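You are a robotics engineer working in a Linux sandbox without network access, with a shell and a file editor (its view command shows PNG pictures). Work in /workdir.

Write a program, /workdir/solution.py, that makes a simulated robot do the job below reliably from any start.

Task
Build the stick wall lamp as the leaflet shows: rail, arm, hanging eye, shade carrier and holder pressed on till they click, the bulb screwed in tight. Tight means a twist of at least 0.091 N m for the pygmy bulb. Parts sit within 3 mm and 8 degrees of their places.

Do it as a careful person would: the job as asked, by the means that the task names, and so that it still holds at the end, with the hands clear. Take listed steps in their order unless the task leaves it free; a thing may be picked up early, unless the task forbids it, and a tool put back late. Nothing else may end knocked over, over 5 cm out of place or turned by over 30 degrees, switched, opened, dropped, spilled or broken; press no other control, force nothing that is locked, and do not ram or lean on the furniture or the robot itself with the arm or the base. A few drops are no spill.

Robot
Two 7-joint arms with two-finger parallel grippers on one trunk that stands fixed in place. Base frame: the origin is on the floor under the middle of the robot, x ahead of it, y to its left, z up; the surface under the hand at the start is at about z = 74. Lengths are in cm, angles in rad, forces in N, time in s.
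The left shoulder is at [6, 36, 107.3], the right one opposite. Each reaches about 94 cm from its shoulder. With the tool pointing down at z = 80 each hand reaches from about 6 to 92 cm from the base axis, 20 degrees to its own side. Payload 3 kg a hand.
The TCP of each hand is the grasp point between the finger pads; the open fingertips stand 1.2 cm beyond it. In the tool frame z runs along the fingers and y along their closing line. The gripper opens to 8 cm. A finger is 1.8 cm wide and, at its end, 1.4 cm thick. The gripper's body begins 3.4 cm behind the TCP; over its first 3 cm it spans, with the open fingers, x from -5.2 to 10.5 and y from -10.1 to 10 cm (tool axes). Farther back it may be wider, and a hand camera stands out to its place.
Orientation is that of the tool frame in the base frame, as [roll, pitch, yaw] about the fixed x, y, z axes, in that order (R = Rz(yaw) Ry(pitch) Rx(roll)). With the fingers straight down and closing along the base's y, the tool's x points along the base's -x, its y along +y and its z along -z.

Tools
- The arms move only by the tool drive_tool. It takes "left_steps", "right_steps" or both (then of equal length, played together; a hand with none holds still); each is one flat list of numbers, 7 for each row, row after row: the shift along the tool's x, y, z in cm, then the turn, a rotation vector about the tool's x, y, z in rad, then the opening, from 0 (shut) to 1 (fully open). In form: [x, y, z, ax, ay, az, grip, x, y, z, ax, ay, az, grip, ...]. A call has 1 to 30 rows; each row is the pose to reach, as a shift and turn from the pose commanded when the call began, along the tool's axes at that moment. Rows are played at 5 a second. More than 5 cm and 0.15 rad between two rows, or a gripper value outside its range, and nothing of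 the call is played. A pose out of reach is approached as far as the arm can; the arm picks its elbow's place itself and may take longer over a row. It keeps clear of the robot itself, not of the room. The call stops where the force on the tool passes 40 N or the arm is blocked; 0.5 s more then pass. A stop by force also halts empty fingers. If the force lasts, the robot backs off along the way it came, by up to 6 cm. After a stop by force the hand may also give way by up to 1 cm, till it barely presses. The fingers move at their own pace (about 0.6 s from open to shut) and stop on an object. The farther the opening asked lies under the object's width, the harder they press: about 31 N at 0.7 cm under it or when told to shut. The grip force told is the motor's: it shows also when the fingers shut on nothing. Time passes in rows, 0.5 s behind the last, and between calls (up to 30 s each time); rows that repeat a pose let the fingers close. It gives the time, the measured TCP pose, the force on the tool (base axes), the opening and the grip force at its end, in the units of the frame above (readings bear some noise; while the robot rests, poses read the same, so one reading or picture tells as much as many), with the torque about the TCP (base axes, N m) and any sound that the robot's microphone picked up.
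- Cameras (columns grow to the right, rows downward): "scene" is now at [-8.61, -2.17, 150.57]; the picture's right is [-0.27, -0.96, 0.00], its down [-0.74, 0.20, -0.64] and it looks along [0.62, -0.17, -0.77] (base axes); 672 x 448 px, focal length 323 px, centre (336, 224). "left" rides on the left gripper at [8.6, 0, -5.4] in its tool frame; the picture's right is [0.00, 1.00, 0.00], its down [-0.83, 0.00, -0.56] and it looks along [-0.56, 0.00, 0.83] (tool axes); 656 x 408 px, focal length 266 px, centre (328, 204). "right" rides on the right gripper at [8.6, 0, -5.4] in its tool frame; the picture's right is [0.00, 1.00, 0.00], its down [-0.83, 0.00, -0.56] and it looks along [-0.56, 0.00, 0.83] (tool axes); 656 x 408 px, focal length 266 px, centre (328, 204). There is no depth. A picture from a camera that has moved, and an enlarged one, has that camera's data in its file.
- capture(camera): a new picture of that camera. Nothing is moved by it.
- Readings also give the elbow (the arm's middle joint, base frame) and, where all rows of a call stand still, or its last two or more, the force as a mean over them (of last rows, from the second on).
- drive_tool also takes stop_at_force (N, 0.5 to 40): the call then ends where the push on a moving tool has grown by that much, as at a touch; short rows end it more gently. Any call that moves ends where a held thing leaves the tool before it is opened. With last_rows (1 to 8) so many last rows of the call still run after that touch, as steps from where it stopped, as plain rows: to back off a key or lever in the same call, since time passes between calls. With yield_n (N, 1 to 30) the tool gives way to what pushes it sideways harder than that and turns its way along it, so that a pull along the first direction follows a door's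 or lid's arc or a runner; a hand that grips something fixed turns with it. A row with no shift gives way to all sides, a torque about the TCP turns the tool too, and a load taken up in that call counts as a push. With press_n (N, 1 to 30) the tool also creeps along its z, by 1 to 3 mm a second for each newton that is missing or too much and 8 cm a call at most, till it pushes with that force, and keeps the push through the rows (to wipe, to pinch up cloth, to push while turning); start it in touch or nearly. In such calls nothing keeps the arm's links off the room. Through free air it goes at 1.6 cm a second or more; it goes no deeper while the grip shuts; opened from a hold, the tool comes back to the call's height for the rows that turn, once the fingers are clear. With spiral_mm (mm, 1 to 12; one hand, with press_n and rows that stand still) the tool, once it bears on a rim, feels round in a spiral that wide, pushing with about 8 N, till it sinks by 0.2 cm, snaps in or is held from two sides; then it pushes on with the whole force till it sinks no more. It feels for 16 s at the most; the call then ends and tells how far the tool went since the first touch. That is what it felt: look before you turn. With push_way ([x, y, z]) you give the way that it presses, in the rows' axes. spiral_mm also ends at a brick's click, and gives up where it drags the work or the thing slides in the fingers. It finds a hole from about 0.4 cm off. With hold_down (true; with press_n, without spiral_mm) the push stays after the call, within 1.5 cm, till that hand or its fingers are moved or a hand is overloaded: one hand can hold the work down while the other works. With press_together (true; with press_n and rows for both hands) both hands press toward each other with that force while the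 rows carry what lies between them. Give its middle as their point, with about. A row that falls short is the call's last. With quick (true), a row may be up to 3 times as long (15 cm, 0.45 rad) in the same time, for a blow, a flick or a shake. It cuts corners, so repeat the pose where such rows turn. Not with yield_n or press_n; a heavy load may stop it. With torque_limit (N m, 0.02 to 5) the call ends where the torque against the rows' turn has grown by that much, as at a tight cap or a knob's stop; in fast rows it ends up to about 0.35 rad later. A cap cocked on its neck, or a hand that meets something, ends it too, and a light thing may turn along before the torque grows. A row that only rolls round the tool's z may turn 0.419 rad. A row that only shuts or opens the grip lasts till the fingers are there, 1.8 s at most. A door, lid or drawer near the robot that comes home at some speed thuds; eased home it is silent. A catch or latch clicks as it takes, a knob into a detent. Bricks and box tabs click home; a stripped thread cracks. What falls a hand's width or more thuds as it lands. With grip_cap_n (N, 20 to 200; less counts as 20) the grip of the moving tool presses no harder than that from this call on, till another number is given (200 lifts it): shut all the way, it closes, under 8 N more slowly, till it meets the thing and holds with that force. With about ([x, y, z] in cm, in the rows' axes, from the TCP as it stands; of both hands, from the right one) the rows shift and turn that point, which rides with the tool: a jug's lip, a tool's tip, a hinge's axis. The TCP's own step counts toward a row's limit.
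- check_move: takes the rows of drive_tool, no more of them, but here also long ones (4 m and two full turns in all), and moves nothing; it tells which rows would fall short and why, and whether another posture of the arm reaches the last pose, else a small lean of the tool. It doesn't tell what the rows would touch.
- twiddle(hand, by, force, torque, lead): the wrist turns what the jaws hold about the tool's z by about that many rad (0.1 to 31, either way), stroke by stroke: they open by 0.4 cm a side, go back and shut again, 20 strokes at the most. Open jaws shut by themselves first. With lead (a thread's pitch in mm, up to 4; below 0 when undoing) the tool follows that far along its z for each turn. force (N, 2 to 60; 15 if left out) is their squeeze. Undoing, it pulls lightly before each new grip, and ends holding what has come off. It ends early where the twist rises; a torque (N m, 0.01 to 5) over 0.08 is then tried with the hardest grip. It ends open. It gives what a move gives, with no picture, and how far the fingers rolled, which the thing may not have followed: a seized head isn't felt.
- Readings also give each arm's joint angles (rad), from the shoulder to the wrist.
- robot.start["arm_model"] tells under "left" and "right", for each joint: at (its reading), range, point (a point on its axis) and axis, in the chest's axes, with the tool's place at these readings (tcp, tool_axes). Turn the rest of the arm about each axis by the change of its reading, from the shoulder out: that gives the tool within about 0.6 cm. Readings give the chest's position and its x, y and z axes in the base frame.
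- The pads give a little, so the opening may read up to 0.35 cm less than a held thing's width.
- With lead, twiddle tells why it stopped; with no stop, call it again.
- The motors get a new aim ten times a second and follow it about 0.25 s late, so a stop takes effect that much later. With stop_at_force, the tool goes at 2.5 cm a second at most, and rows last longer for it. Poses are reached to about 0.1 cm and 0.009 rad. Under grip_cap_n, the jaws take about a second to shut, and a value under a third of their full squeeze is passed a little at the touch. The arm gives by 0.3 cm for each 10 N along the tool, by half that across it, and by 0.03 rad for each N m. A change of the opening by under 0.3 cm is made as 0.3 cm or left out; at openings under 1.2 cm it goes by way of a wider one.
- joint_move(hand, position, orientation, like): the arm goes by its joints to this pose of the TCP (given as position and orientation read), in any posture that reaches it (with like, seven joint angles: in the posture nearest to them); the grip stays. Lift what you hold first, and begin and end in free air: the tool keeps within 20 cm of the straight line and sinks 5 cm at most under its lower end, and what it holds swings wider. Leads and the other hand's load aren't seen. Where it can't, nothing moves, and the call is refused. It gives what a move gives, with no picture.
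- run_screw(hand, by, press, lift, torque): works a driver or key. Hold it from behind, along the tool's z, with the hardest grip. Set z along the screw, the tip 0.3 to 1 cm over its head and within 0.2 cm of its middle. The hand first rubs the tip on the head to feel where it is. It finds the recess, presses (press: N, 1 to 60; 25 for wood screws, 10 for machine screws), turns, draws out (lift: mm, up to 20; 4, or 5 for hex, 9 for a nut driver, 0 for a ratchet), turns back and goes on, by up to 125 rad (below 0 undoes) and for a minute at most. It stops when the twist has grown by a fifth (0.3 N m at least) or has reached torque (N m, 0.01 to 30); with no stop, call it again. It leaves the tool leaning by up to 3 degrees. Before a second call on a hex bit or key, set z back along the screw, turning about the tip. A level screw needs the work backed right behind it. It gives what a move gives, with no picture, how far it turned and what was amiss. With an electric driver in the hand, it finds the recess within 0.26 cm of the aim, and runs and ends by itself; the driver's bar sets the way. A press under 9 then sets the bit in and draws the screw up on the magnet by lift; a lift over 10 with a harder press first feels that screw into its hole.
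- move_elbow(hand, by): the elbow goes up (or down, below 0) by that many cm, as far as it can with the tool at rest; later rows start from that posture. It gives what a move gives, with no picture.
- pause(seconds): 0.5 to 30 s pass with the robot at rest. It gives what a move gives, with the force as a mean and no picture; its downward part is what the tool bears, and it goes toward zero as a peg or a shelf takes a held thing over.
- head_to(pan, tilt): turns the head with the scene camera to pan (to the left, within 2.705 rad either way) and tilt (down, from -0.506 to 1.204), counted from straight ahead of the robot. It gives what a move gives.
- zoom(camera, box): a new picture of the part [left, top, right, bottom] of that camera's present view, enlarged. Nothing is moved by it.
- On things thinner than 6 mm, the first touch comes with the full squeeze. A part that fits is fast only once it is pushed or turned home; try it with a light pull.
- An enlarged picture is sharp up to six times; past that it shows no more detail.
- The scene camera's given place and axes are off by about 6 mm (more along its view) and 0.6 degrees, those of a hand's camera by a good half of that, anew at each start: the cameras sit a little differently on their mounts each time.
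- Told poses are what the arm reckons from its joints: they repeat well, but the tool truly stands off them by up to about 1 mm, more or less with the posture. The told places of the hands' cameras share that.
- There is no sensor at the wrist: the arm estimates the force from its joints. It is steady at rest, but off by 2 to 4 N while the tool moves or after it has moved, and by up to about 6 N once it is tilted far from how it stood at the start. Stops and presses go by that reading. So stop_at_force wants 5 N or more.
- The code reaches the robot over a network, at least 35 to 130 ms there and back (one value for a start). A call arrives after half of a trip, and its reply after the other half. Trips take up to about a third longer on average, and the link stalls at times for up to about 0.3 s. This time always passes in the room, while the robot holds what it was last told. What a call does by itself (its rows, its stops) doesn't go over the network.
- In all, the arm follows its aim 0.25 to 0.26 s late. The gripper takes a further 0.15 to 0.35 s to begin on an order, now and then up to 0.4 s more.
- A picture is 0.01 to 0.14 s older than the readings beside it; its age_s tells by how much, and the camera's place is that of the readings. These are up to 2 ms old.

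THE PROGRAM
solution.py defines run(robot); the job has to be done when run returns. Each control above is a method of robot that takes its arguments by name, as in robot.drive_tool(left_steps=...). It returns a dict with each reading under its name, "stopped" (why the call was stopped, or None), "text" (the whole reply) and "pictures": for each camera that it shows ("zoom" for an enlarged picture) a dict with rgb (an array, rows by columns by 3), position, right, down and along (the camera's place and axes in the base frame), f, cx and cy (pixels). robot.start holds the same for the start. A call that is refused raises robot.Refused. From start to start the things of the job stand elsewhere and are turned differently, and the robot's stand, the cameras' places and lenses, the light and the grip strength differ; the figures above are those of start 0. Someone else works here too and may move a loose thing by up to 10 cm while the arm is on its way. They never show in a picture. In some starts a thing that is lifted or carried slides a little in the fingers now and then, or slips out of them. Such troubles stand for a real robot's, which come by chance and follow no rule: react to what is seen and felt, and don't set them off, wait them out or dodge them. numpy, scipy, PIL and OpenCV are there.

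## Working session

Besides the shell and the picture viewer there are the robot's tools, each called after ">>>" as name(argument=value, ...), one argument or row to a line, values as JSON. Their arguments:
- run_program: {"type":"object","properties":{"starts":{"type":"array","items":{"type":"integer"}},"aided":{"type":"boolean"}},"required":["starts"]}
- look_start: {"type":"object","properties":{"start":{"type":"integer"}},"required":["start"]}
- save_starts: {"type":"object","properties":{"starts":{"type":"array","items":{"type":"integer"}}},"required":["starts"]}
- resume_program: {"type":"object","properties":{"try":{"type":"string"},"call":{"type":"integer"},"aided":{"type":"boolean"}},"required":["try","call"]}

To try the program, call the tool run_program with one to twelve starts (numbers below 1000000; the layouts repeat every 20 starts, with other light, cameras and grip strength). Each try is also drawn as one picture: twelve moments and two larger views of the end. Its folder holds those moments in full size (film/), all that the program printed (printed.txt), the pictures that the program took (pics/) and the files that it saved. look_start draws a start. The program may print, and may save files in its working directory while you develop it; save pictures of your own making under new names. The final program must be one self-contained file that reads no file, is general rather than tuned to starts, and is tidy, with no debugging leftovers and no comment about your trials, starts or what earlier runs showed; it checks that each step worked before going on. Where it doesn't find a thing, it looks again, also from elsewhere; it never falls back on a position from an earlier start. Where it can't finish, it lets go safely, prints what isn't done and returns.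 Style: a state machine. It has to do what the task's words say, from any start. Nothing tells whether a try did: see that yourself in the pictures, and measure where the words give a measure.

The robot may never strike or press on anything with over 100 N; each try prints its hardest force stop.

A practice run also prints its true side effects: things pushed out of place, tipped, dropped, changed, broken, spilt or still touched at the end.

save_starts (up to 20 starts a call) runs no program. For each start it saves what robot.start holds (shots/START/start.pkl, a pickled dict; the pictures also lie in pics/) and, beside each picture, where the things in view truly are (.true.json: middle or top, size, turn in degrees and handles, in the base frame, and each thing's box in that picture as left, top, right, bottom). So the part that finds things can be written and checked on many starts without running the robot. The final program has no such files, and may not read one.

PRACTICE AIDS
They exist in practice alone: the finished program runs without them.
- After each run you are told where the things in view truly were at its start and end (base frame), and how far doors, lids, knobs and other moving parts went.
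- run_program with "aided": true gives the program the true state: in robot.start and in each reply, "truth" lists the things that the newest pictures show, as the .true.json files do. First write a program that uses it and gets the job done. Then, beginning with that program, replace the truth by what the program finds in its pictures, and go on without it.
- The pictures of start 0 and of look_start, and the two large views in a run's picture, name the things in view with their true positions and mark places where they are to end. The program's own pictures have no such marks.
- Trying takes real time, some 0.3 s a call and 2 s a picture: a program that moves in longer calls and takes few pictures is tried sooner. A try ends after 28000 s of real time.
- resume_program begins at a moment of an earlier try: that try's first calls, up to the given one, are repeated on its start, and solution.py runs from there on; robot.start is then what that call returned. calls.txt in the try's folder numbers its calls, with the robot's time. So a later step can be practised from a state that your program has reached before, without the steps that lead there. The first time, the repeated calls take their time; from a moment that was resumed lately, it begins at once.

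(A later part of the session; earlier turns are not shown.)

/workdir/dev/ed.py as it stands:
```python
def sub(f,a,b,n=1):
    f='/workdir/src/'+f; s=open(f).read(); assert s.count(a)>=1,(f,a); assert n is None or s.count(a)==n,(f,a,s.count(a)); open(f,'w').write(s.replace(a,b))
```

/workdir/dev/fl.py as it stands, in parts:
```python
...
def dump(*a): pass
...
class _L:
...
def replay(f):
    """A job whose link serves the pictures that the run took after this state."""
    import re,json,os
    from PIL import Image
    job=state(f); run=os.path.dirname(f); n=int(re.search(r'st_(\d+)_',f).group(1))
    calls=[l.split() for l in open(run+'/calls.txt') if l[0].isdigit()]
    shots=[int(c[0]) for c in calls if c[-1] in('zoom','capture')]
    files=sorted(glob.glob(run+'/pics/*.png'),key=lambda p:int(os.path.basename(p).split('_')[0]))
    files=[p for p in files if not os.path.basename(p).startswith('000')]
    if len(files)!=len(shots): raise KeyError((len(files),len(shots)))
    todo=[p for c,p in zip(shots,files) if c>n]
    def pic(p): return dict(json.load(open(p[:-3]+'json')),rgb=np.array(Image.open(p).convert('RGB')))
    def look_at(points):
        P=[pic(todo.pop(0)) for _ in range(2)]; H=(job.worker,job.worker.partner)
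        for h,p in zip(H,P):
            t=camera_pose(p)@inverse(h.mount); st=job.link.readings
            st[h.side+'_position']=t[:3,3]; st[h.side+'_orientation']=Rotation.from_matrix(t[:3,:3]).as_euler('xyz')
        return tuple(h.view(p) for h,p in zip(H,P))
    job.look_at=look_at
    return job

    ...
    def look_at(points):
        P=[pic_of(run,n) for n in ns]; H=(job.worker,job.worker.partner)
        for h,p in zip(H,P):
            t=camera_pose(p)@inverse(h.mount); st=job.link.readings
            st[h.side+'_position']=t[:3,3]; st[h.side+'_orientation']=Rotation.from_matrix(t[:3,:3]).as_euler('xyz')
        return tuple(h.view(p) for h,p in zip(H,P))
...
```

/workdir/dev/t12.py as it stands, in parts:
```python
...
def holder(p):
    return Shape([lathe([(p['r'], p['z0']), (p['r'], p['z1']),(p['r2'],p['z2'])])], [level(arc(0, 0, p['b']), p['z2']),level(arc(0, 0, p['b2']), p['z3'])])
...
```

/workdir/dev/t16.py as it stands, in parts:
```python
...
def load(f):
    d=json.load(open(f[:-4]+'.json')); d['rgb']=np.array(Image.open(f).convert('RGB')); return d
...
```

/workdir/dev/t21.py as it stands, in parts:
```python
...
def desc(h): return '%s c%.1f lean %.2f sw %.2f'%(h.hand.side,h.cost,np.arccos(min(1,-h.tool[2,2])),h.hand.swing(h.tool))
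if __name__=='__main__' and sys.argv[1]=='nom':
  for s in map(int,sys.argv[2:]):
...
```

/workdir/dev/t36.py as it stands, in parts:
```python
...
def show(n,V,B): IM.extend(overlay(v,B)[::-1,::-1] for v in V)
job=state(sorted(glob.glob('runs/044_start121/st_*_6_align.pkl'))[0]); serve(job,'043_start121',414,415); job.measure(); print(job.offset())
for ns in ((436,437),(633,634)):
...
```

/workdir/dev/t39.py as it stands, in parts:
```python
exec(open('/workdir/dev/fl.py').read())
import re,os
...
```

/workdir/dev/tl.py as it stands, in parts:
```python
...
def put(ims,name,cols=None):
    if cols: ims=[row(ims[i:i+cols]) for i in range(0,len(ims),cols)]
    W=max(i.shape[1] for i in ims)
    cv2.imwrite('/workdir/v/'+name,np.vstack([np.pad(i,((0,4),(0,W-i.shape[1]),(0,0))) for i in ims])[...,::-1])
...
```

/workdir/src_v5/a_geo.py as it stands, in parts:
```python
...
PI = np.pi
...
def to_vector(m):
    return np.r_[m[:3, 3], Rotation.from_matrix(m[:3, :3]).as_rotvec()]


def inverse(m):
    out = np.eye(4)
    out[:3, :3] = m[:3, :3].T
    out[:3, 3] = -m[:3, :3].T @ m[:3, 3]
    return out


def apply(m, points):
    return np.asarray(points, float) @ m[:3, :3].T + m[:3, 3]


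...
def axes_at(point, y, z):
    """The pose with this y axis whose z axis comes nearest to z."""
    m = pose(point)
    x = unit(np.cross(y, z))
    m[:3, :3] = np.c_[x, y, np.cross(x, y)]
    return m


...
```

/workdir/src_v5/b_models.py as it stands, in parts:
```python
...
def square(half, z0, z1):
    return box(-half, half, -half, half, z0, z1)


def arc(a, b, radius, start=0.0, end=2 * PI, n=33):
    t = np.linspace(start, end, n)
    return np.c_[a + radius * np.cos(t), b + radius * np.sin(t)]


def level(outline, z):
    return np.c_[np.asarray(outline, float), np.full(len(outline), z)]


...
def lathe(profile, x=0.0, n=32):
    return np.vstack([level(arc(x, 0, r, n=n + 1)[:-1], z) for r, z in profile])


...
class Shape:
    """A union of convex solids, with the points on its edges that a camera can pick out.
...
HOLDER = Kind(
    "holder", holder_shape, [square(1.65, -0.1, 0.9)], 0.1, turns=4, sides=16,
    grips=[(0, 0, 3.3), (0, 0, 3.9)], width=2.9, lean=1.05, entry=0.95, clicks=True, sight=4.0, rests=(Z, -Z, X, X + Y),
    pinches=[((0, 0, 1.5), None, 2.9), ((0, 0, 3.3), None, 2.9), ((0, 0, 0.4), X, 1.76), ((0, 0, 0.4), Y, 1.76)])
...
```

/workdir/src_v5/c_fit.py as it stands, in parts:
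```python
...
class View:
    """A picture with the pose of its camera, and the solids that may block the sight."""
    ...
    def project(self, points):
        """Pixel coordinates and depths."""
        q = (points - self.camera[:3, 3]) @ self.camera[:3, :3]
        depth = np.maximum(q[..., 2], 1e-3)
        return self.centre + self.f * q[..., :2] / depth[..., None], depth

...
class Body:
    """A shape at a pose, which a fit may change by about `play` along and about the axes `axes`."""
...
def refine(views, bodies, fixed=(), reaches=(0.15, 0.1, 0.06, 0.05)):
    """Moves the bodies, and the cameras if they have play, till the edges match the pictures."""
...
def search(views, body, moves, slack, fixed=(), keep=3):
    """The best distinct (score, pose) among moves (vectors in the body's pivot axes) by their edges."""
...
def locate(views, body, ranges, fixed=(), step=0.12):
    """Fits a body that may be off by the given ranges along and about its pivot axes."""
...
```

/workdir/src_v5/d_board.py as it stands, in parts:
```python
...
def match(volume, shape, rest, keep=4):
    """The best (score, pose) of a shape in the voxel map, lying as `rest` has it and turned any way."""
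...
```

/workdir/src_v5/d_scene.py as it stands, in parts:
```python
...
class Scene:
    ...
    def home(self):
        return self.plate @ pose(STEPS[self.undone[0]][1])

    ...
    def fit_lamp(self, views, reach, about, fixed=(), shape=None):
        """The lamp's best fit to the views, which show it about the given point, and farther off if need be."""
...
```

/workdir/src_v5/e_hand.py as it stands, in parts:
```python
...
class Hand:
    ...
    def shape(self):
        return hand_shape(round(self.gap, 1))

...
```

View /workdir/v/a.jpg

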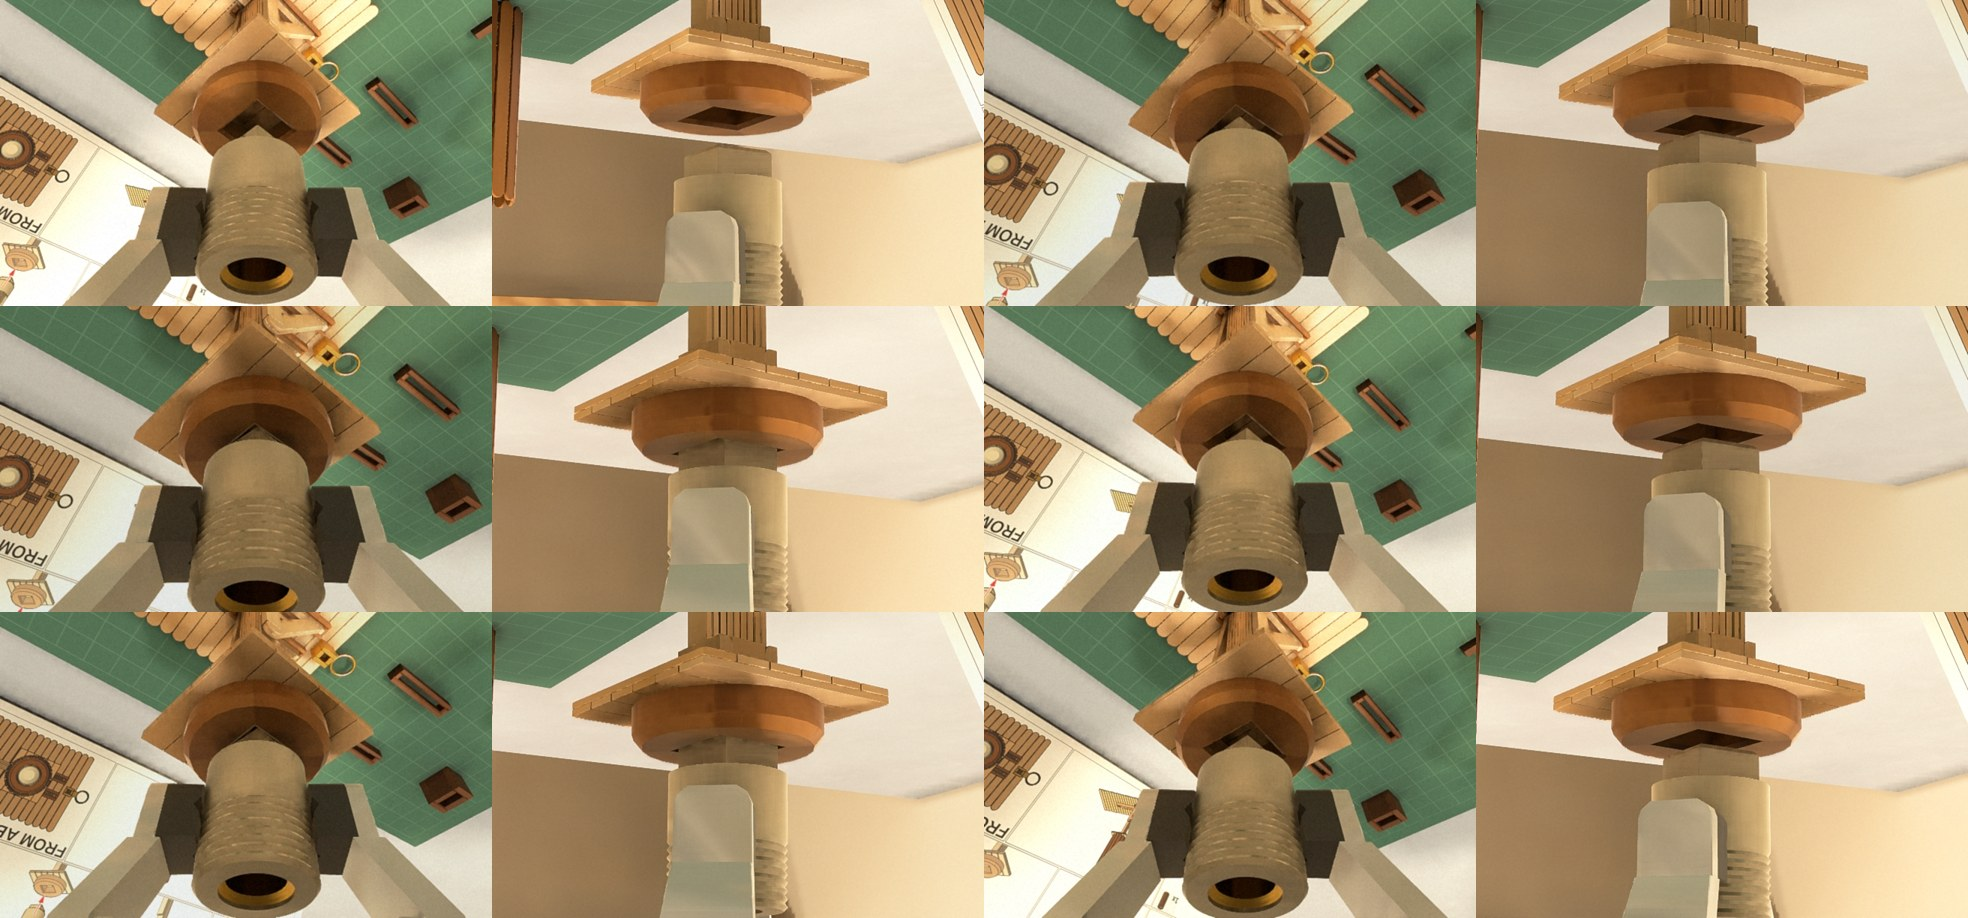

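```bash
cd /workdir && cat dev/dbg.py; grep -n "stand\|turn" src/e_plan.py | head -30
```

```text
# ======================= development hooks
import pickle, base64, zlib, time, sys, traceback
np.set_printoptions(precision=3, suppress=True, linewidth=200)
_N = [0]; _CALLS = [0]
def dump(n, views): pickle.dump([dict(rgb=v.rgb.astype(np.uint8), f=v.f, cx=v.centre[0], cy=v.centre[1], C=v.camera, bl=[(b.shape.source, b.pose) for b in v.blockers]) for v in views], open('d%03d_%s.pkl' % (_CALLS[0], n), 'wb'))
def log(*a): print(*a)
def picture_of(n, a): cv2.imwrite('p%03d_%s.png' % (_CALLS[0], n), cv2.resize((a.T[::-1].clip(0, 1) ** .5 * 255).astype(np.uint8), None, fx=3, fy=3))
def describe(p):
    d = lambda h: h and '%s c%.1f lean %.2f sw %.2f w %.2f at %s' % (h.hand.side, h.cost, np.arccos(min(1, -h.tool[2, 2])), h.hand.swing(h.tool), h.grasp.width, h.grasp.pose[:3, 3].round(1))
    return '%s -> %s %s' % (d(p.pick), d(p.seat), '' if p.meeting is None else to_vector(p.meeting).round(1))
def _overlay(view, bodies):
    im = np.ascontiguousarray(view.rgb.astype(np.uint8))
    for b in bodies:
        P, px, n, sc, L = visible_edges(view, b, [o for o in bodies if o is not b])
        if not len(P): continue
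        off, cl = nearest_edges(view, px, n, max(1.5, 0.06 * np.median(sc)))
        for p, o, c, s in zip(px, off, cl, sc):
            col = (0, 0, 255) if c > .3 and abs(o / s) < .03 else (255, 0, 0) if c > .3 else (255, 0, 255)
            cv2.circle(im, tuple(int(x) for x in (p - .5) * 16), 14, col, -1, cv2.LINE_AA, 4)
    return im[::-1, ::-1]
def show(name, views, bodies):
    _N[0] += 1
    cv2.imwrite('o%02d_%s.jpg' % (_N[0], name.replace(' ', '_')), np.hstack([_overlay(v, bodies) for v in views])[..., ::-1], [1, 92])
_KINDS = {k.name: k for k in [PLATE] + [s[0] for s in STEPS]}
class _P(pickle.Pickler):
    def persistent_id(self, o):
        if isinstance(o, Kind): return ('k', o.name)
        if isinstance(o, Shape):
            for k in _KINDS.values():
                if o is k.shape: return ('s', k.name)
            return ('n', o.source)
        if isinstance(o, Hand): return ('h', o.side)
        if isinstance(o, (Body, Item, Scene, Plan, Hold, Grasp)):
            return ('o', type(o).__name__, id(o), dict(o.__dict__))
class _U(pickle.Unpickler):
    seen = {}
    def persistent_load(self, p):
        if p[0] == 'k': return _KINDS[p[1]]
        if p[0] == 's': return _KINDS[p[1]].shape
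        if p[0] == 'n': return Shape(*p[1])
        if p[0] == 'h': return self.hands[p[1] == 'right']
        if p[2] not in self.seen:
            cls = globals()[p[1]]; o = cls.__new__(cls)
            o.__dict__.update(p[3]); self.seen[p[2]] = o
        return self.seen[p[2]]
_TRUE = {}; _BUSY = [""]
_call0 = Link.__call__
def _call(self, control, **a):
    _CALLS[0] += 1
    r = _call0(self, control, **a)
    for t in r.get('truth', []):
        old = _TRUE.setdefault(t['name'], [])
        d = lambda o: np.abs(np.r_[np.subtract(o['centre'], t['centre']) / 0.45, ((o['yaw'] - t['yaw'] + 180) % 360 - 180) / 4.5, (o['tilt'] - t['tilt']) / 4.5]).max()
        if not any(d(o) < 1 for o in old):
            if len(old) >= 1 + ('brace' in t['name']) and t['name'].split()[-1] not in _BUSY[0]:
                print('   CHANGE call', _CALLS[0], t['name'], t['centre'], t['yaw'], t['tilt'], 'was', old[-1]['centre'], old[-1]['yaw'], old[-1]['tilt'])
            old.append(t)
    if r.get('heard'): print('   heard', r['heard'], _CALLS[0], control)
    if r.get('stopped') and 'changed by as much' not in r['stopped']: print('   stopped', r['stopped'][:250])
    if control == 'check_move' and 'short' in r['text']: print('   check', r['text'][28:260])
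    return r
Link.__call__ = _call
_go0 = Hand.go
def _go(self, goal, *a, **k):
    try: return _go0(self, goal, *a, **k)
    except Trouble as t:
        if 'short' in str(t):
            print('   short', to_vector(goal), self.link.readings[self.side + '_joint angles']); self.reaches(goal)
        raise
Hand.go = _go
_SKIP = ('link', 'lens', 'partner', 'scene', 'arm')
def _wrap(name):
    f = getattr(Job, name)
    def g(self):
        d = dict(state=name, job={k: v for k, v in self.__dict__.items() if k not in ('link', 'hands', 'views', 'survey')}, calls=_CALLS[0], clicks=self.link.clicks, hands=[{k: v for k, v in h.__dict__.items() if k not in _SKIP} for h in self.hands])
        with open('st_%03d_%d_%s.pkl' % (_CALLS[0], len(self.scene.placed), name), 'wb') as fh: _P(fh).dump(d)
        _BUSY[0] = self.kind.name if self.scene.undone and name not in ('survey', 'approach', 'search', 'hunt') else ''
        _STATE[0] = name
        try: return f(self)
        except SETBACKS[1:]: traceback.print_exc(file=sys.stdout, limit=-3); raise
    g.__name__ = name
    setattr(Job, name, g)
_STATE = ['']
_src = [n for n in Job.__dict__ if callable(Job.__dict__[n])]
for _n in _src[_src.index('survey'):]:
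    if Job.__dict__[_n].__code__.co_argcount == 1: _wrap(_n)
def tru(link, *names):
    out = {}
    for cam in ('scene', 'left', 'right'):
        r = _call0(link, 'capture', camera=cam); _CALLS[0] += 1
        for t in r.get('truth', []): out[t['name'] + str(round(t['centre'][0]) if 'brace' in t['name'] else '')] = t
    print('  TRUE', '; '.join('%s %s y%s t%s z%s' % (n.split()[-1], t['centre'][:2], t['yaw'], t['tilt'], t['foot_top_z'][0]) for n, t in out.items() if not names or any(x in n for x in names)))
RESUME = None
START = None
def run(robot):
    import io
    t0 = time.time()
    if RESUME:
        pics = {s: dict(rgb=np.zeros((408, 656, 3), np.uint8), f=266.2, cx=328, cy=204, position=[0, 0, 0], right=[1, 0, 0], down=[0, 1, 0], along=[0, 0, 1]) for s in ('left', 'right')}
        st = dict(robot.start if 'left_position' in robot.start else robot.pause(seconds=0.5)); st['pictures'] = pics
        old = pickle.loads(base64.b64decode(START))
        st.update({k: old[k] for k in ('arm_model', 'chest position', 'chest axes')})
        for s in pics: pics[s].update(old['lens'][s])
        class R:
            start = st
            def __getattr__(s, n): return getattr(robot, n)
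        job = Job(R()); _U.hands = job.hands
        d = _U(io.BytesIO(zlib.decompress(base64.b64decode(RESUME)))).load()
        job.__dict__.update(d['job']); _CALLS[0] = d['calls'] + ('left_position' not in robot.start); job.link.clicks = d['clicks']
        for h, v in zip(job.hands, d['hands']): h.__dict__.update(v); h.scene = job.scene
        first = getattr(job, d['state']); real = job.survey
        def once():
            job.survey = real
            return first()
        job.survey = once
    else:
        job = Job(robot)
        old = {k: robot.start[k] for k in ('arm_model', 'chest position', 'chest axes')}
        old['lens'] = {h.side: {k: h.lens[k] for k in ('f', 'cx', 'cy')} for h in job.hands}
    pickle.dump(old, open('start_info.pkl', 'wb'))
    try: job.run()
    except Exception: traceback.print_exc(file=sys.stdout, limit=-3)
    print("-" * 1400)
    print('real time %.0f cpu %.0f' % (time.time() - t0, time.process_time()))
24:        return self.at @ self.grasp.pose
41:    return [np.array([np.cos(t), np.sin(t), 0]) for t in first + np.arange(8) * PI / 8]
55:    return grasps
69:            tool = axes_at(point, line, -up) @ pose(turn=lean * Y) @ pose((aside, 0, -depth))
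75:    return grasps
85:            return np.inf
88:            return np.inf
89:    return 3 * (1.5 - room)
104:    return sorted((hold for hold in holds if hold.cost < np.inf), key=lambda hold: hold.cost)
111:    return feasible(holds, lambda tool: [backed(tool, back) for back in (0, 2, 4.5)], bodies)
119:    return feasible(holds, lambda tool: [raised(tool, up) for up in (0, 2, 4)], scene.obstacles(item))
125:        return False
130:                return False
131:    return True
136:    turns = Rotation.random(1500, random_state=0).as_matrix()
137:    giving, taking = (turns @ hold.grasp.pose[:3, 2] for hold in (giver, taker))
139:    turns = turns[(giving[:, 2] < 0.1) & (taking[:, 2] < 0.1) & uncrossed]
141:    poses = np.tile(np.eye(4), (len(places), len(turns), 1, 1))
142:    poses[..., :3, :3] = turns
143:    poses[..., :3, 3] = places[:, None] - turns @ shape.middle
146:        return
154:        return (all(clearance(hand_shape(OPEN), tool, bodies, 3) >= 3 for tool in tools)
165:    return sorted(plans, key=lambda plan: plan.pick.cost + plan.seat.cost + 0.4 * apart(plan.pick.at, plan.seat.at)[1])
196:        for (turned, cost), yaw in itertools.product(attitudes, np.arange(8) * PI / 4):
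197:            at = flat(0, 0, 0, yaw) @ turned
206:    return feasible(holds, lambda tool: [backed(tool, back) for back in (0, 4, 8)], scene.obstacles())
```

```bash
cd /workdir && for r in runs/04[0-6]*; do awk -v R=$(basename $r) '/^===== holder/{on=1} /^===== bulb/{on=0} on&&/^measure/{gsub(/[][]/," "); printf "%s ", $8} on&&/^sight/{gsub(/[][]/," "); printf "(sight %s) ", $7} on&&/^inspect/{gsub(/[][(),]/," "); printf "insp %s",$8} END{print " <- " R}' $r/printed.txt; done
```

```text
(sight -0.001) -0.004 insp 0. <- 040_start0
(sight -0.005) 0.021 insp 0.001 <- 040_start1
(sight -0.003) 0.008 insp 0.002 <- 040_start2
(sight 0.003) -0.005 insp 0.001 <- 040_start3
(sight 0.004) (sight 0.06) 0.022 0.02 0.209 0.007 -0.068 0.065 0.051 -0.077 0.08 0.038 -0.167 0.019 -0.013 0.009 0.058 -0.022 -0.058 -0.05 0.06 0.075 -0.119 (sight -0.124) -0.025 0.033 0.209 0.049 0.186 -0.226 0.237 0.104 -0.059 -0.074 -0.037 0.051 -0.15 -0.094 0.163 -0.05 0.098 -0.184 0.011 -0.198 0.252 (sight -0.119) -0.025 -0.04 0.13 -0.185 0.02 -0.042 0.21 -0.041 -0.059 -0.042 -0.11 0.048 0.005 0.023 -0.055 0.19 -0.061 -0.125 0.17 -0.109 0.032 (sight 0.077) -0.031 -0.061 -0.214 -0.073 0.182 -0.114 -0.025 -0.019 0.024 -0.036 -0.076 -0.297 -0.08 0.032 0.052 0.062 -0.168 -0.178 -0.062 0.163 0.183  <- 040_start4
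(sight -0.001) (sight -0.192) -0.081 -0.003 insp -0.001 <- 040_start5
(sight 0.005) 0.013 insp 0.002 <- 041_start10
 <- 041_start11
(sight 0.) -0.073 -0.031 0.135 -0.062 insp -0. <- 041_start6
(sight 0.) -0.071 -0.016 0.097 insp -0.001 <- 041_start7
(sight -0.001) 0.016 insp 0.002 <- 041_start8
(sight 0.001) 0.013 insp 0.001 <- 041_start9
(sight -0.001) 0.01 insp 0.001 <- 042_start12
(sight 0.001) -0.118 0.008 0.146 0.028 insp 0.001 <- 042_start13
(sight 0.002) (sight -0.129) (sight -0.) -0.028 -0.003 insp -0. <- 042_start14
(sight 0.001) 0.027 insp 0.001 <- 042_start15
 <- 042_start16
(sight 0.) (sight -0.) 0.001 insp -0. <- 042_start17
 <- 043_start112
 <- 043_start113
 <- 043_start114
 <- 043_start115
 <- 043_start116
 <- 043_start117
 <- 043_start118
 <- 043_start119
 <- 043_start120
 <- 043_start121
(sight 0.002) -0.082 0.099 0.02 insp 0.001 <- 044_start113
(sight -0.003) -0.064 -0.039 0.115 0.01 insp 0. <- 044_start116
(sight -0.002) -0.102 -0.041 0.173 0.025 insp -0.002 <- 044_start118
(sight -0.) 0.029 insp 0. <- 044_start121
 <- 045_start121
(sight -0.013) 0.005 insp 0.002 <- 046_start41
(sight -0.003) (sight -0.206) -0.083 -0.034 -0.105 -0.416 -0.06 insp 0.001 <- 046_start47
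(sight -0.006) 0.083 -0.061 0.048 insp -0.001 <- 046_start56
```

```bash
cd /workdir && awk '/^===== holder/{on=1} /^===== bulb/{on=0} on' runs/044_start118/printed.txt | cut -c1-200; ls runs/044_start118 | grep "holder\|_6_"; python3 - <<'E'
from PIL import Image
import glob
F=sorted(glob.glob('/workdir/runs/044_start118/o*_holder.jpg'))[1:]
ims=[Image.open(f) for f in F]; print([i.size for i in ims])
M=Image.new('RGB',(1312,408*len(ims)))
for k,i in enumerate(ims): M.paste(i,(0,408*k))
M.save('/workdir/v/a.jpg',quality=90)
E
```

```text
===== holder 307.1
plan right c0.5 lean 0.00 sw 0.19 w 2.90 at [0.  0.  3.3] -> right c0.3 lean 0.00 sw 0.19 w 2.90 at [0.  0.  3.3] 
sight [ 0.021  0.021 -0.005  0.     0.    -0.002] 0.77/44
at [ 0.005 -0.017 -0.007 -0.002  0.005  0.001] False 2.099999999999999
gap 2.93 for 2.9
measure: slid [ 0.018 -0.031  0.02   0.004 -0.002 -0.102] sup 0.64/38 lamp [-0.008  2.079  0.024 -0.002 -0.002  0.002] sup 0.67/158
off [ 0.046  0.043  1.96   0.005 -0.     0.099]
measure: slid [-0.021  0.016  0.005 -0.001  0.003 -0.041] sup 0.65/41 lamp [-0.016  2.077  0.04  -0.002 -0.001  0.001] sup 0.70/162
off [ 0.027 -0.017  1.247  0.    -0.004  0.042]
in [-0.05   0.052  0.828 -0.    -0.003  0.   ] [0.2, -1.6, 1.0] 4
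in [-0.051  0.072  0.808 -0.    -0.003  0.   ] [-0.5, -1.0, 1.5] 4
press False [-0.122  0.181  0.728  0.006  0.003  0.   ] [-1.0, -2.2, 25.0] 4
press False [-0.129  0.139  0.718  0.011  0.006  0.002] [0.1, -1.5, 28.5] 4
press False [-0.12   0.131  0.579  0.015  0.006  0.003] [-0.1, -1.7, 31.0] 4
press True [-0.121  0.165  0.418  0.007 -0.     0.003] [0.7, -0.9, 6.8] 4
measure: slid [ 0.014 -0.012 -0.347 -0.007  0.012  0.173] sup 0.67/29 lamp [-0.072  2.113  0.11  -0.008 -0.009 -0.003] sup 0.58/158
off [ 0.005 -0.006  0.756 -0.002  0.004 -0.166]
measure: slid [-0.028  0.03   0.034  0.002  0.004  0.025] sup 0.66/38 lamp [-0.204  1.779  0.042 -0.007 -0.004 -0.061] sup 0.61/148
off [ 0.038  0.063  1.319  0.001 -0.008  0.03 ]
in [-0.041  0.03   0.699 -0.001  0.002 -0.003] [-0.4, -1.2, 1.3] 4
in [-0.082  0.046  0.729 -0.001  0.002 -0.003] [0.4, -1.1, 1.4] 4
   heard snap 291 drive_tool
press False [-0.07   0.056  0.039  0.004  0.003 -0.003] [-0.2, -0.4, 12.0] 5
inspect (array([ 0.001,  0.023, -0.04 ,  0.003, -0.007, -0.002]), '0.63/43') lamp [-0.222  2.1   -0.002] 0.57
o19_holder.jpg
o20_holder.jpg
o21_holder.jpg
o22_holder.jpg
o23_holder.jpg
st_243_6_approach.pkl
st_254_6_pick.pkl
st_258_6_carry.pkl
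st_265_6_align.pkl
st_269_6_align.pkl
st_273_6_insert.pkl
st_275_6_press.pkl
st_279_6_align.pkl
st_284_6_align.pkl
st_288_6_insert.pkl
st_290_6_press.pkl
st_292_6_release.pkl
[(1312, 408), (1312, 408), (1312, 408), (1312, 408)]
```

View /workdir/v/a.jpg

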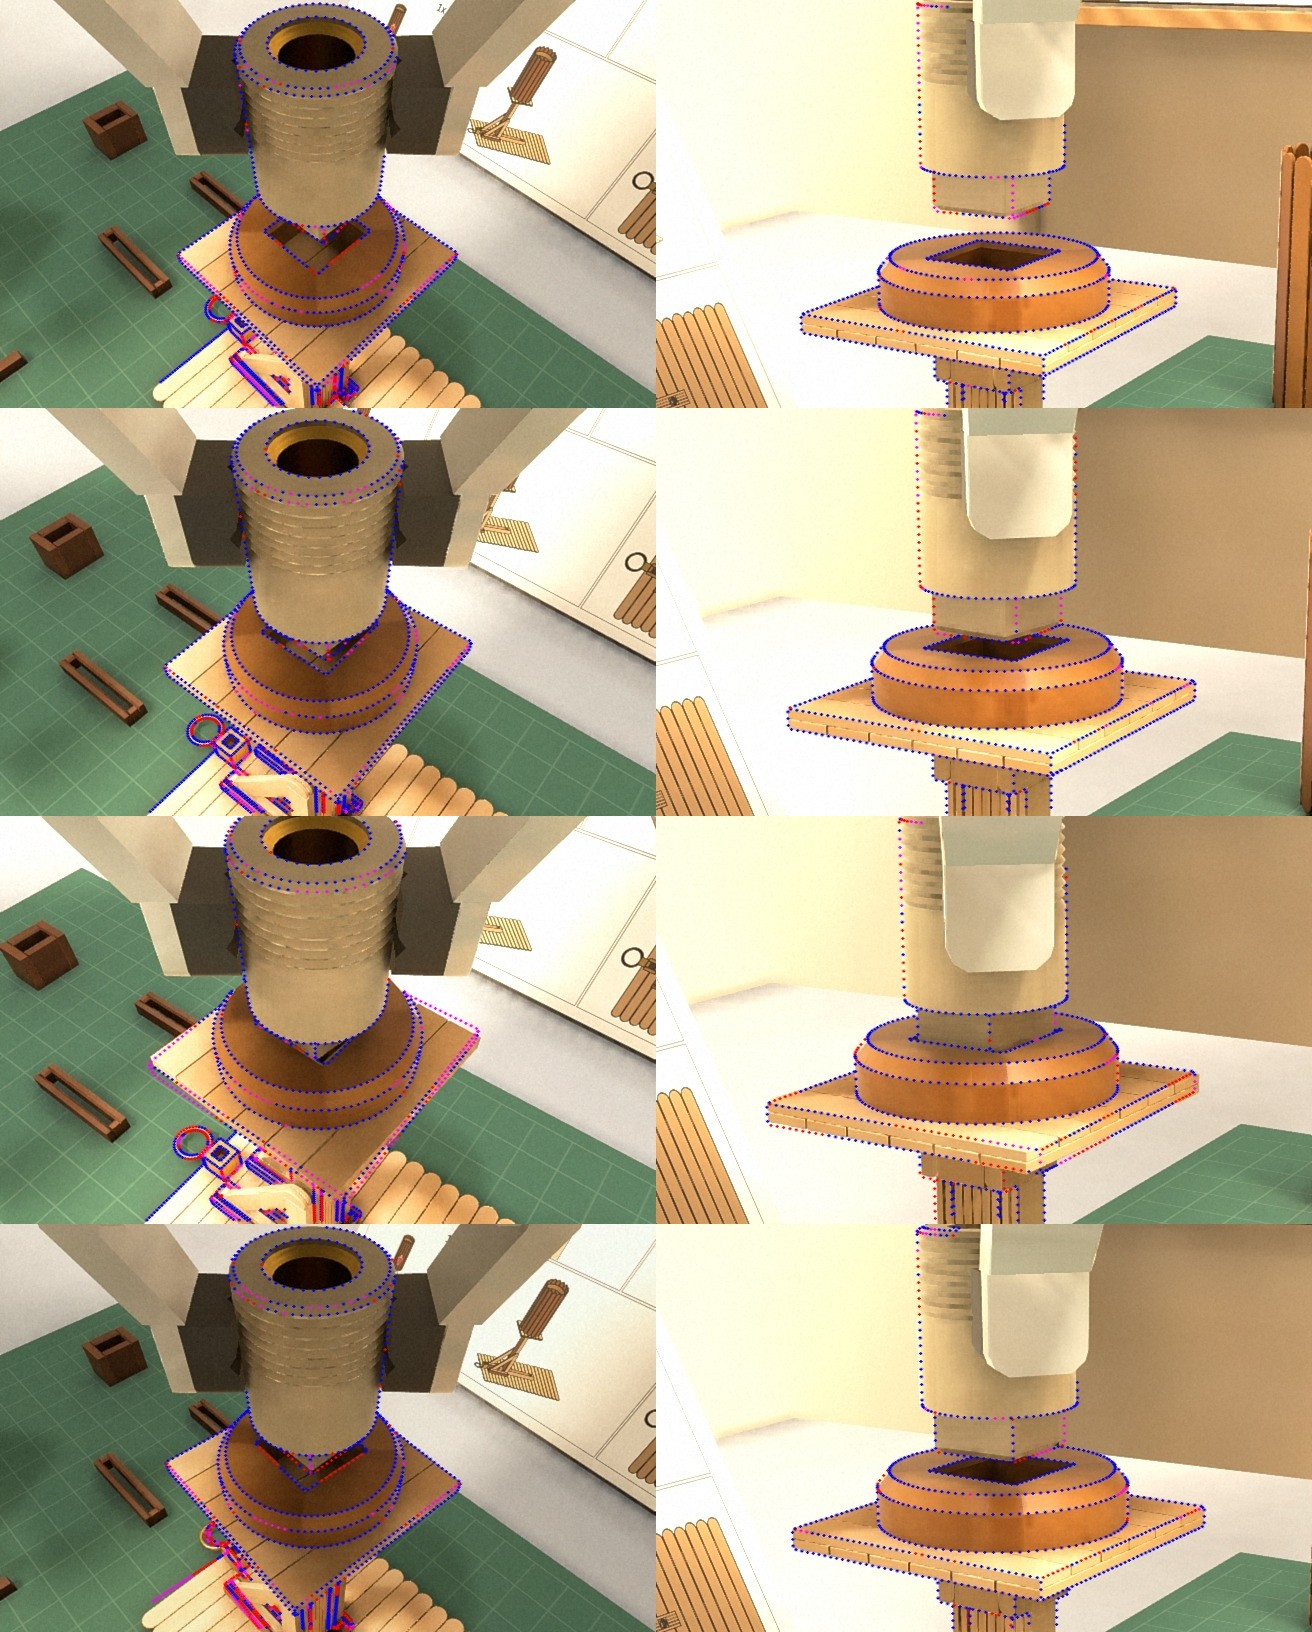

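```bash
cd /workdir && cat > dev/t40.py <<'E'
exec(open('/workdir/dev/fl.py').read())
import re
out=[]
for run in sorted(glob.glob('runs/04[0-6]*')):
    S=sorted(glob.glob(run+'/st_*_6_align.pkl'),key=lambda p:int(re.search(r'st_(\d+)_',p).group(1)))
    if not S: continue
    try: job=replay(S[0])
    except Exception as e: print(run,'skip',type(e)); continue
    txt=open(run+'/printed.txt').read()
    if txt.count('===== holder')>1 or 'slide holder' in txt: continue
    hand,scene=job.worker,job.scene
    views=job.look_at(None)
    lamp = job.fit_lamp(views, scene.home[:3, 3], [Body(hand.load.shape, hand.held)])
    out.append(dict(run=run[5:],tool=hand.tool,held=hand.held,lamp=(lamp.shape.source,lamp.pose),views=[dict(rgb=v.rgb.astype(np.uint8), f=v.f, cx=v.centre[0], cy=v.centre[1], C=v.camera, bl=[(b.shape.source, b.pose) for b in v.blockers]) for v in views]))
    print(run,lamp.support)
pickle.dump(out,open('dev/holder.pkl','wb'))
E
python3 dev/t40.py; cat dev/tl.py | head -30
```

```text
runs/040_start0 0.7153500273827212
runs/040_start1 0.677080637033171
runs/040_start2 0.6594877944782168
runs/040_start3 0.7084262865925303
runs/041_start10 0.6747321067103902
runs/041_start6 0.6731817330675496
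runs/041_start7 0.7029984980926098
runs/041_start8 0.6376459399918258
runs/041_start9 0.6743232587572516
runs/042_start12 0.6917128582084909
runs/042_start13 0.7006927352346998
runs/042_start15 0.6974917164737672
runs/044_start113 0.7112458925711614
runs/044_start116 0.6831169971808017
runs/044_start118 0.6622168659890774
runs/044_start121 0.6681192005299132
import sys,pickle,glob,time
for f in sorted(glob.glob('/workdir/src/[a-z]_*.py')): exec(compile(open(f).read(),f,'exec'))
np.set_printoptions(precision=3,suppress=True,linewidth=170)
def row(ims):
    H=max(i.shape[0] for i in ims)
    return np.hstack([np.pad(i,((0,H-i.shape[0]),(0,4),(0,0))) for i in ims])
def put(ims,name,cols=None):
    if cols: ims=[row(ims[i:i+cols]) for i in range(0,len(ims),cols)]
    W=max(i.shape[1] for i in ims)
    cv2.imwrite('/workdir/v/'+name,np.vstack([np.pad(i,((0,4),(0,W-i.shape[1]),(0,0))) for i in ims])[...,::-1])
def overlay(view,bodies,fixed=(),k=1.0,crop=False):
    im=cv2.resize(view.rgb.astype(np.uint8),None,fx=k,fy=k,interpolation=cv2.INTER_CUBIC); A=[]
    for b in bodies:
        P,px,n,sc,L=visible_edges(view,b,[o for o in (*bodies,*fixed) if o is not b])
        if not len(P): continue
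        off,cl=nearest_edges(view,px,n,max(1.5,0.06*np.median(sc))); A.append(px*k)
        for p,o,c,s in zip(px,off,cl,sc):
            col=(0,0,255) if c>.3 and abs(o/s)<.025 else (255,0,0) if c>.3 else (255,0,255)
            cv2.circle(im,tuple(int(x) for x in (p*k-.5)*16),16,col,-1,cv2.LINE_AA,4)
    if crop and A:
        A=np.vstack(A); lo=np.maximum(A.min(0)-20,0).astype(int); hi=(A.max(0)+20).astype(int); im=im[lo[1]:hi[1],lo[0]:hi[0]]
    return np.ascontiguousarray(im[::-1,::-1])
```

```bash
cd /workdir && cat > dev/t41.py <<'E'
exec(open('/workdir/dev/fl.py').read())
D=pickle.load(open('dev/holder.pkl','rb'))
def load(d):
    V=[View(v,v['C'],[Body(Shape(*s),p) for s,p in v['bl']]) for v in d['views']]
    return V,Body(Shape(*d['lamp'][0]),d['lamp'][1])
def fit0(d,V,lamp,shape,spin=0.001):
    tool,held=d['tool'],d['held']
    axes = axes_at(tool[:3, 3], tool[:3, 1], held[:3, 2])
    b=locate(V,Body(shape,held,(1,.1,1,.01,.3,spin),axes),(0.6,0.2,0.6,0,.12,0),[lamp])
    V[1].play=(0.05, 0.05, 0.05, 0.002, 0.002, 0.002); refine(V,[b],[lamp],(0.1,0.07,0.05)); V[1].play=(0,)*6
    return b
if __name__=='__main__' and len(sys.argv)==1:
  ims=[]
  for d in D[:16:2]+D[5:7]+D[14:16]:
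    V,lamp=load(d); b=fit0(d,V,lamp,HOLDER.shape)
    v=V[1]; c=v.project(apply(b.pose,[(0,0,.5)]))[0][0]; sc=v.f/v.project(apply(b.pose,[(0,0,.5)]))[1][0]
    k=110/sc; M=np.array([[k,0,240-k*c[0]],[0,k,130-k*c[1]]]); M[:,2]+=(k-1)*.5
    im=cv2.warpAffine(v.rgb,M,(480,260),flags=cv2.INTER_CUBIC).clip(0,255)
    m=im[100:160,180:300].mean(); im=((im-m)*2.2+130).clip(0,255).astype(np.uint8)
    for p in v.project(apply(b.pose,square(.9,0,.9)))[0]: cv2.circle(im,tuple(int(x) for x in (k*(p-c)+(240,130))*16),30,(255,0,0),-1,cv2.LINE_AA,4)
    ims.append(np.ascontiguousarray(im[::-1,::-1])); print(d['run'],sc)
  put(ims,'a.png',4)
E
python3 dev/t41.py
```

```text
040_start0 47.68542675041396
040_start2 47.22101009355208
041_start10 48.29821159177687
041_start7 42.56323831225155
041_start9 48.02098171540633
042_start13 48.34723648402462
044_start113 47.931955534632486
044_start118 47.82546442170096
041_start6 48.40455131388359
041_start7 42.56323831225155
044_start118 47.82546442170096
044_start121 48.55835284880748
```

View /workdir/v/a.png

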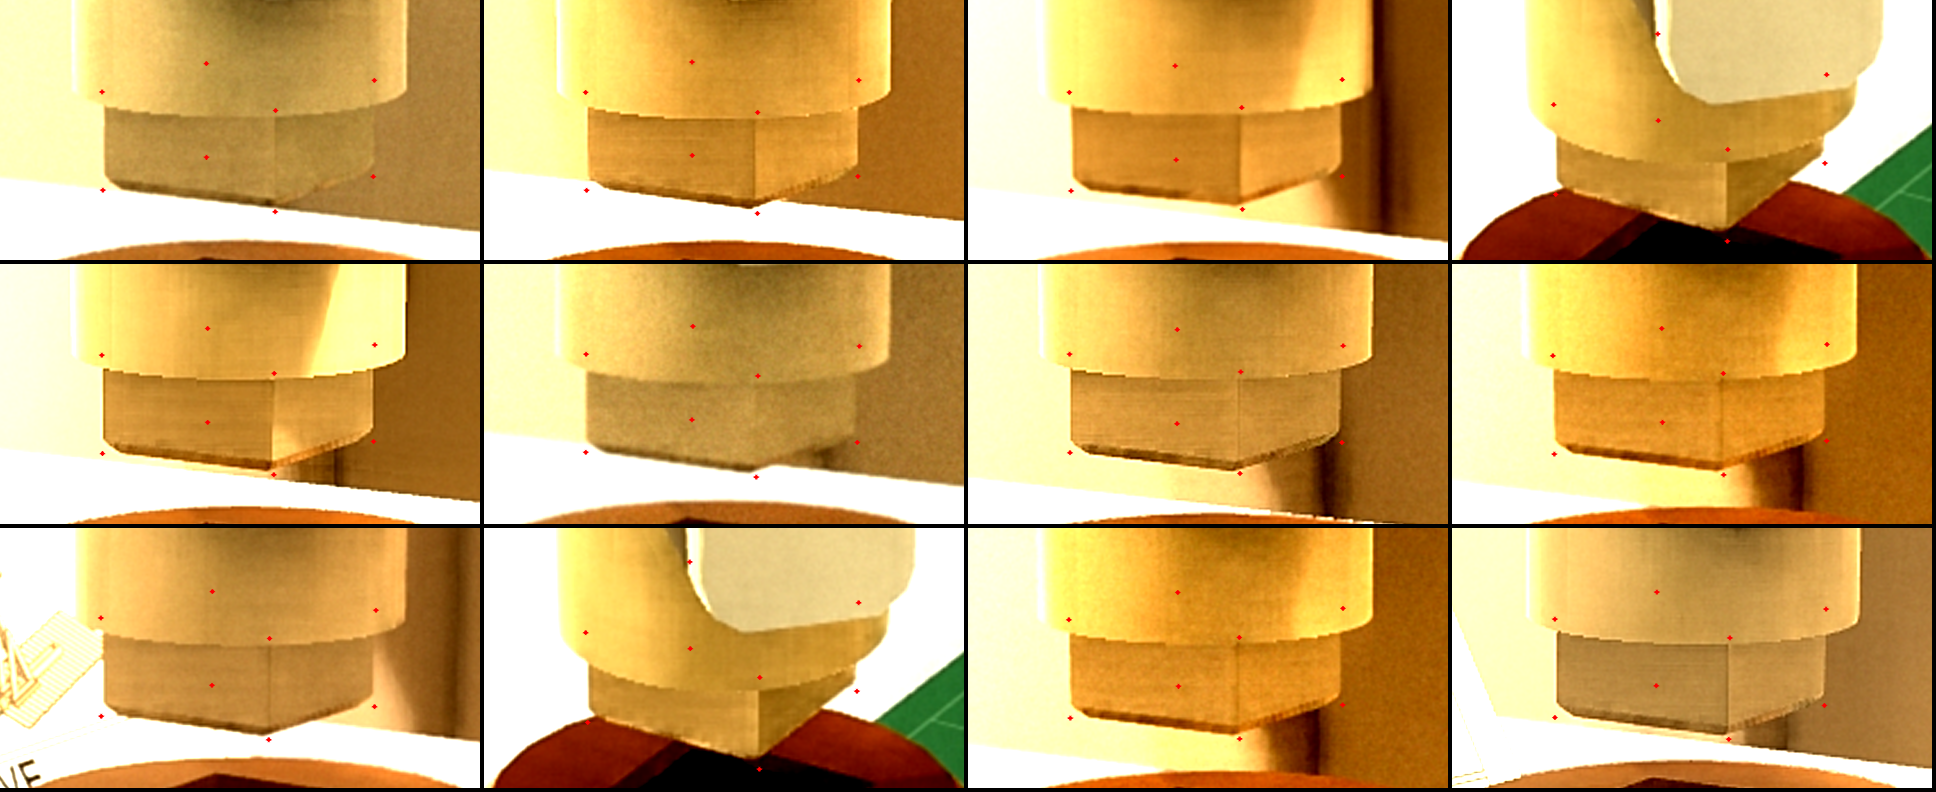

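```bash
cd /workdir && cat > dev/t42.py <<'E'
import sys; sys.argv.append('x')
exec(open('/workdir/dev/t41.py').read())
def shp(h,c,cz,z0=0.0):
    barrel = lathe([(1.5, 0.9), (1.5, 4.22), (1.4, 4.3)])
    foot=np.vstack([square(h-c,z0,z0),square(h,cz,0.9)]) if c else square(h,z0,.9)
    return Shape([foot, barrel], [level(arc(0, 0, 0.9), 4.3)])
def full(d,shape,wide=True):
    V,lamp=load(d); tool,held=d['tool'],d['held']
    axes = axes_at(tool[:3, 3], tool[:3, 1], held[:3, 2])
    b=locate(V,Body(shape,held,(1,.1,1,.01,.3,.3),axes),(0.6,0.2,0.6,0,.12,0),[lamp])
    if wide: b=locate(V,b,(0,0,0,0,0,PI/4),[lamp])
    V[1].play=(0.05, 0.05, 0.05, 0.002, 0.002, 0.002); refine(V,[b],[lamp],(0.1,0.07,0.05))
    return to_vector(inverse(held)@b.pose)[5],b.support
if len(sys.argv)==2:
  for a in [(.9,0,0),(.885,0,0,.05),(.9,.12,.12),(.885,.12,.12),(.87,.12,.12),(.885,.1,.15,.03),(.885,.12,.15),(.88,.1,.1)]:
    s=shp(*a); R=np.array([full(d,s) for d in D]); print(a,'rms %.3f max %.3f sup %.3f'%(np.sqrt((R[:,0]**2).mean()),np.abs(R[:,0]).max(),R[:,1].mean()),R[:,0].round(2),flush=True)
E
time python3 dev/t42.py
```

```text
(0.9, 0, 0) rms 0.064 max 0.148 sup 0.666 [ 0.01  0.12 -0.01  0.01 -0.02  0.07  0.07 -0.02 -0.01 -0.01 -0.09 -0.03  0.09 -0.03  0.15 -0.03]
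(0.885, 0, 0, 0.05) rms 0.013 max 0.026 sup 0.720 [-0.    0.01 -0.01  0.01 -0.01 -0.01 -0.    0.01 -0.01 -0.01 -0.01 -0.02 -0.02 -0.03 -0.02 -0.01]
(0.9, 0.12, 0.12) rms 0.008 max 0.020 sup 0.730 [-0.    0.   -0.01  0.01 -0.01  0.01 -0.01  0.01 -0.   -0.   -0.   -0.01  0.02  0.01  0.   -0.01]
(0.885, 0.12, 0.12) rms 0.009 max 0.016 sup 0.729 [-0.01 -0.01 -0.01  0.   -0.01  0.   -0.   -0.01 -0.01 -0.01 -0.01 -0.02 -0.01 -0.02 -0.   -0.01]
(0.87, 0.12, 0.12) rms 0.017 max 0.026 sup 0.715 [-0.   -0.02 -0.02  0.   -0.02 -0.01 -0.   -0.03 -0.02 -0.01 -0.01 -0.02 -0.02 -0.02 -0.02 -0.02]
(0.885, 0.1, 0.15, 0.03) rms 0.014 max 0.023 sup 0.713 [-0.01 -0.01 -0.02  0.   -0.01  0.   -0.01 -0.02 -0.01 -0.01 -0.01 -0.02 -0.02 -0.02 -0.02 -0.01]
(0.885, 0.12, 0.15) rms 0.017 max 0.031 sup 0.708 [-0.01 -0.01 -0.02  0.   -0.01 -0.01 -0.01 -0.03 -0.01 -0.01 -0.01 -0.02 -0.02 -0.02 -0.03 -0.01]
(0.88, 0.1, 0.1) rms 0.009 max 0.016 sup 0.725 [-0.01 -0.01 -0.01  0.   -0.01  0.01 -0.    0.   -0.01 -0.01 -0.   -0.01 -0.01 -0.02 -0.   -0.01]
real	1m39.077s
user	1m32.690s
sys	0m5.416s
```

```bash
cd /workdir && python3 - <<'E'
exec(open('dev/ed.py').read())
sub('b_models.py','''    barrel = lathe([(1.5, 0.9), (1.5, 4.22), (1.4, 4.3)])
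    return Shape([square(0.9, 0, 0.9), barrel, *stand],''','''    foot = np.vstack([square(0.775, 0, 0), square(0.895, 0.12, 0.9)])
    barrel = lathe([(1.5, 0.9), (1.5, 4.22), (1.4, 4.3)])
    return Shape([foot, barrel, *stand],''')
import glob,re,collections
import numpy as np
S=collections.defaultdict(list); F=collections.defaultdict(list)
for run in sorted(glob.glob('runs/04[0-4]*')+glob.glob('runs/03[6-9]*')):
    txt=open(run+'/printed.txt').read()
    parts=re.split(r'===== ',txt)[1:]
    names=[re.match(r'[a-z ]+',p).group(0).strip() for p in parts]
    for n,p in zip(names,parts):
        if names.count(n)>(2 if n=='brace' else 1) or 'FORCED' in p or 'Setback' in p: continue
        seq=''.join({'me':'m','in':'i','pr':'p'}.get(l[:2],'') for l in p.splitlines() if not l.startswith('inspect'))
        seq=re.sub(r'p+','p',re.sub(r'i+','i',seq)); S[n].append(seq)
        m=re.search(r'measure: slid \[([^\]]*)\]',p)
        if m: F[n].append(np.array(m.group(1).split(),float))
np.set_printoptions(precision=3,suppress=True)
for n in S: print(n,dict(collections.Counter(S[n])),'\n    med',np.median(F[n],0),'mad',np.median(np.abs(F[n]-np.median(F[n],0)),0)*1.5,'max',np.abs(F[n]).max(0))
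E
```

```text
rail {'mip': 26} 
    med [-0.014  0.021 -0.014  0.     0.     0.   ] mad [0.032 0.085 0.031 0.    0.    0.   ] max [0.075 0.11  0.082 0.001 0.006 0.002]
brace {'mi': 36, 'mimi': 2} 
    med [0.016 0.029 0.044 0.    0.    0.   ] mad [0.056 0.061 0.031 0.002 0.003 0.   ] max [0.177 0.103 0.142 0.003 0.017 0.002]
arm {'mip': 19, 'mmip': 2} 
    med [-0.132  0.023 -0.122  0.     0.017  0.   ] mad [0.081 0.046 0.043 0.003 0.006 0.   ] max [0.309 0.09  0.188 0.006 0.038 0.001]
shade carrier {'mip': 20} 
    med [-0.004 -0.007 -0.009  0.006  0.002  0.   ] mad [0.027 0.041 0.026 0.006 0.002 0.002] max [0.056 0.085 0.074 0.013 0.004 0.002]
holder {'mmmmmmmip': 1, 'mmip': 3, 'mip': 12, 'mmmipmip': 1, 'mmipmmip': 4, 'mmipmip': 1, 'mmmip': 1} 
    med [ 0.009 -0.024  0.014  0.    -0.002  0.01 ] mad [0.027 0.022 0.019 0.003 0.002 0.032] max [0.046 0.088 0.116 0.009 0.004 0.118]
bulb {'mi': 19, 'mmi': 2} 
    med [ 0.027 -0.011 -0.003 -0.002 -0.005  0.   ] mad [0.081 0.03  0.036 0.005 0.012 0.   ] max [0.158 0.059 0.041 0.009 0.043 0.001]
shade {'mmi': 19} 
    med [-0.031 -0.016 -0.055  0.001  0.005 -0.001] mad [0.035 0.038 0.036 0.005 0.002 0.005] max [0.073 0.095 0.137 0.009 0.008 0.008]
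hanging eye {'mip': 22, 'mipmip': 1, 'mipmmip': 1} 
    med [ 0.048 -0.003 -0.054  0.    -0.007  0.   ] mad [0.068 0.089 0.061 0.    0.01  0.   ] max [0.221 0.122 0.145 0.    0.022 0.   ]
```

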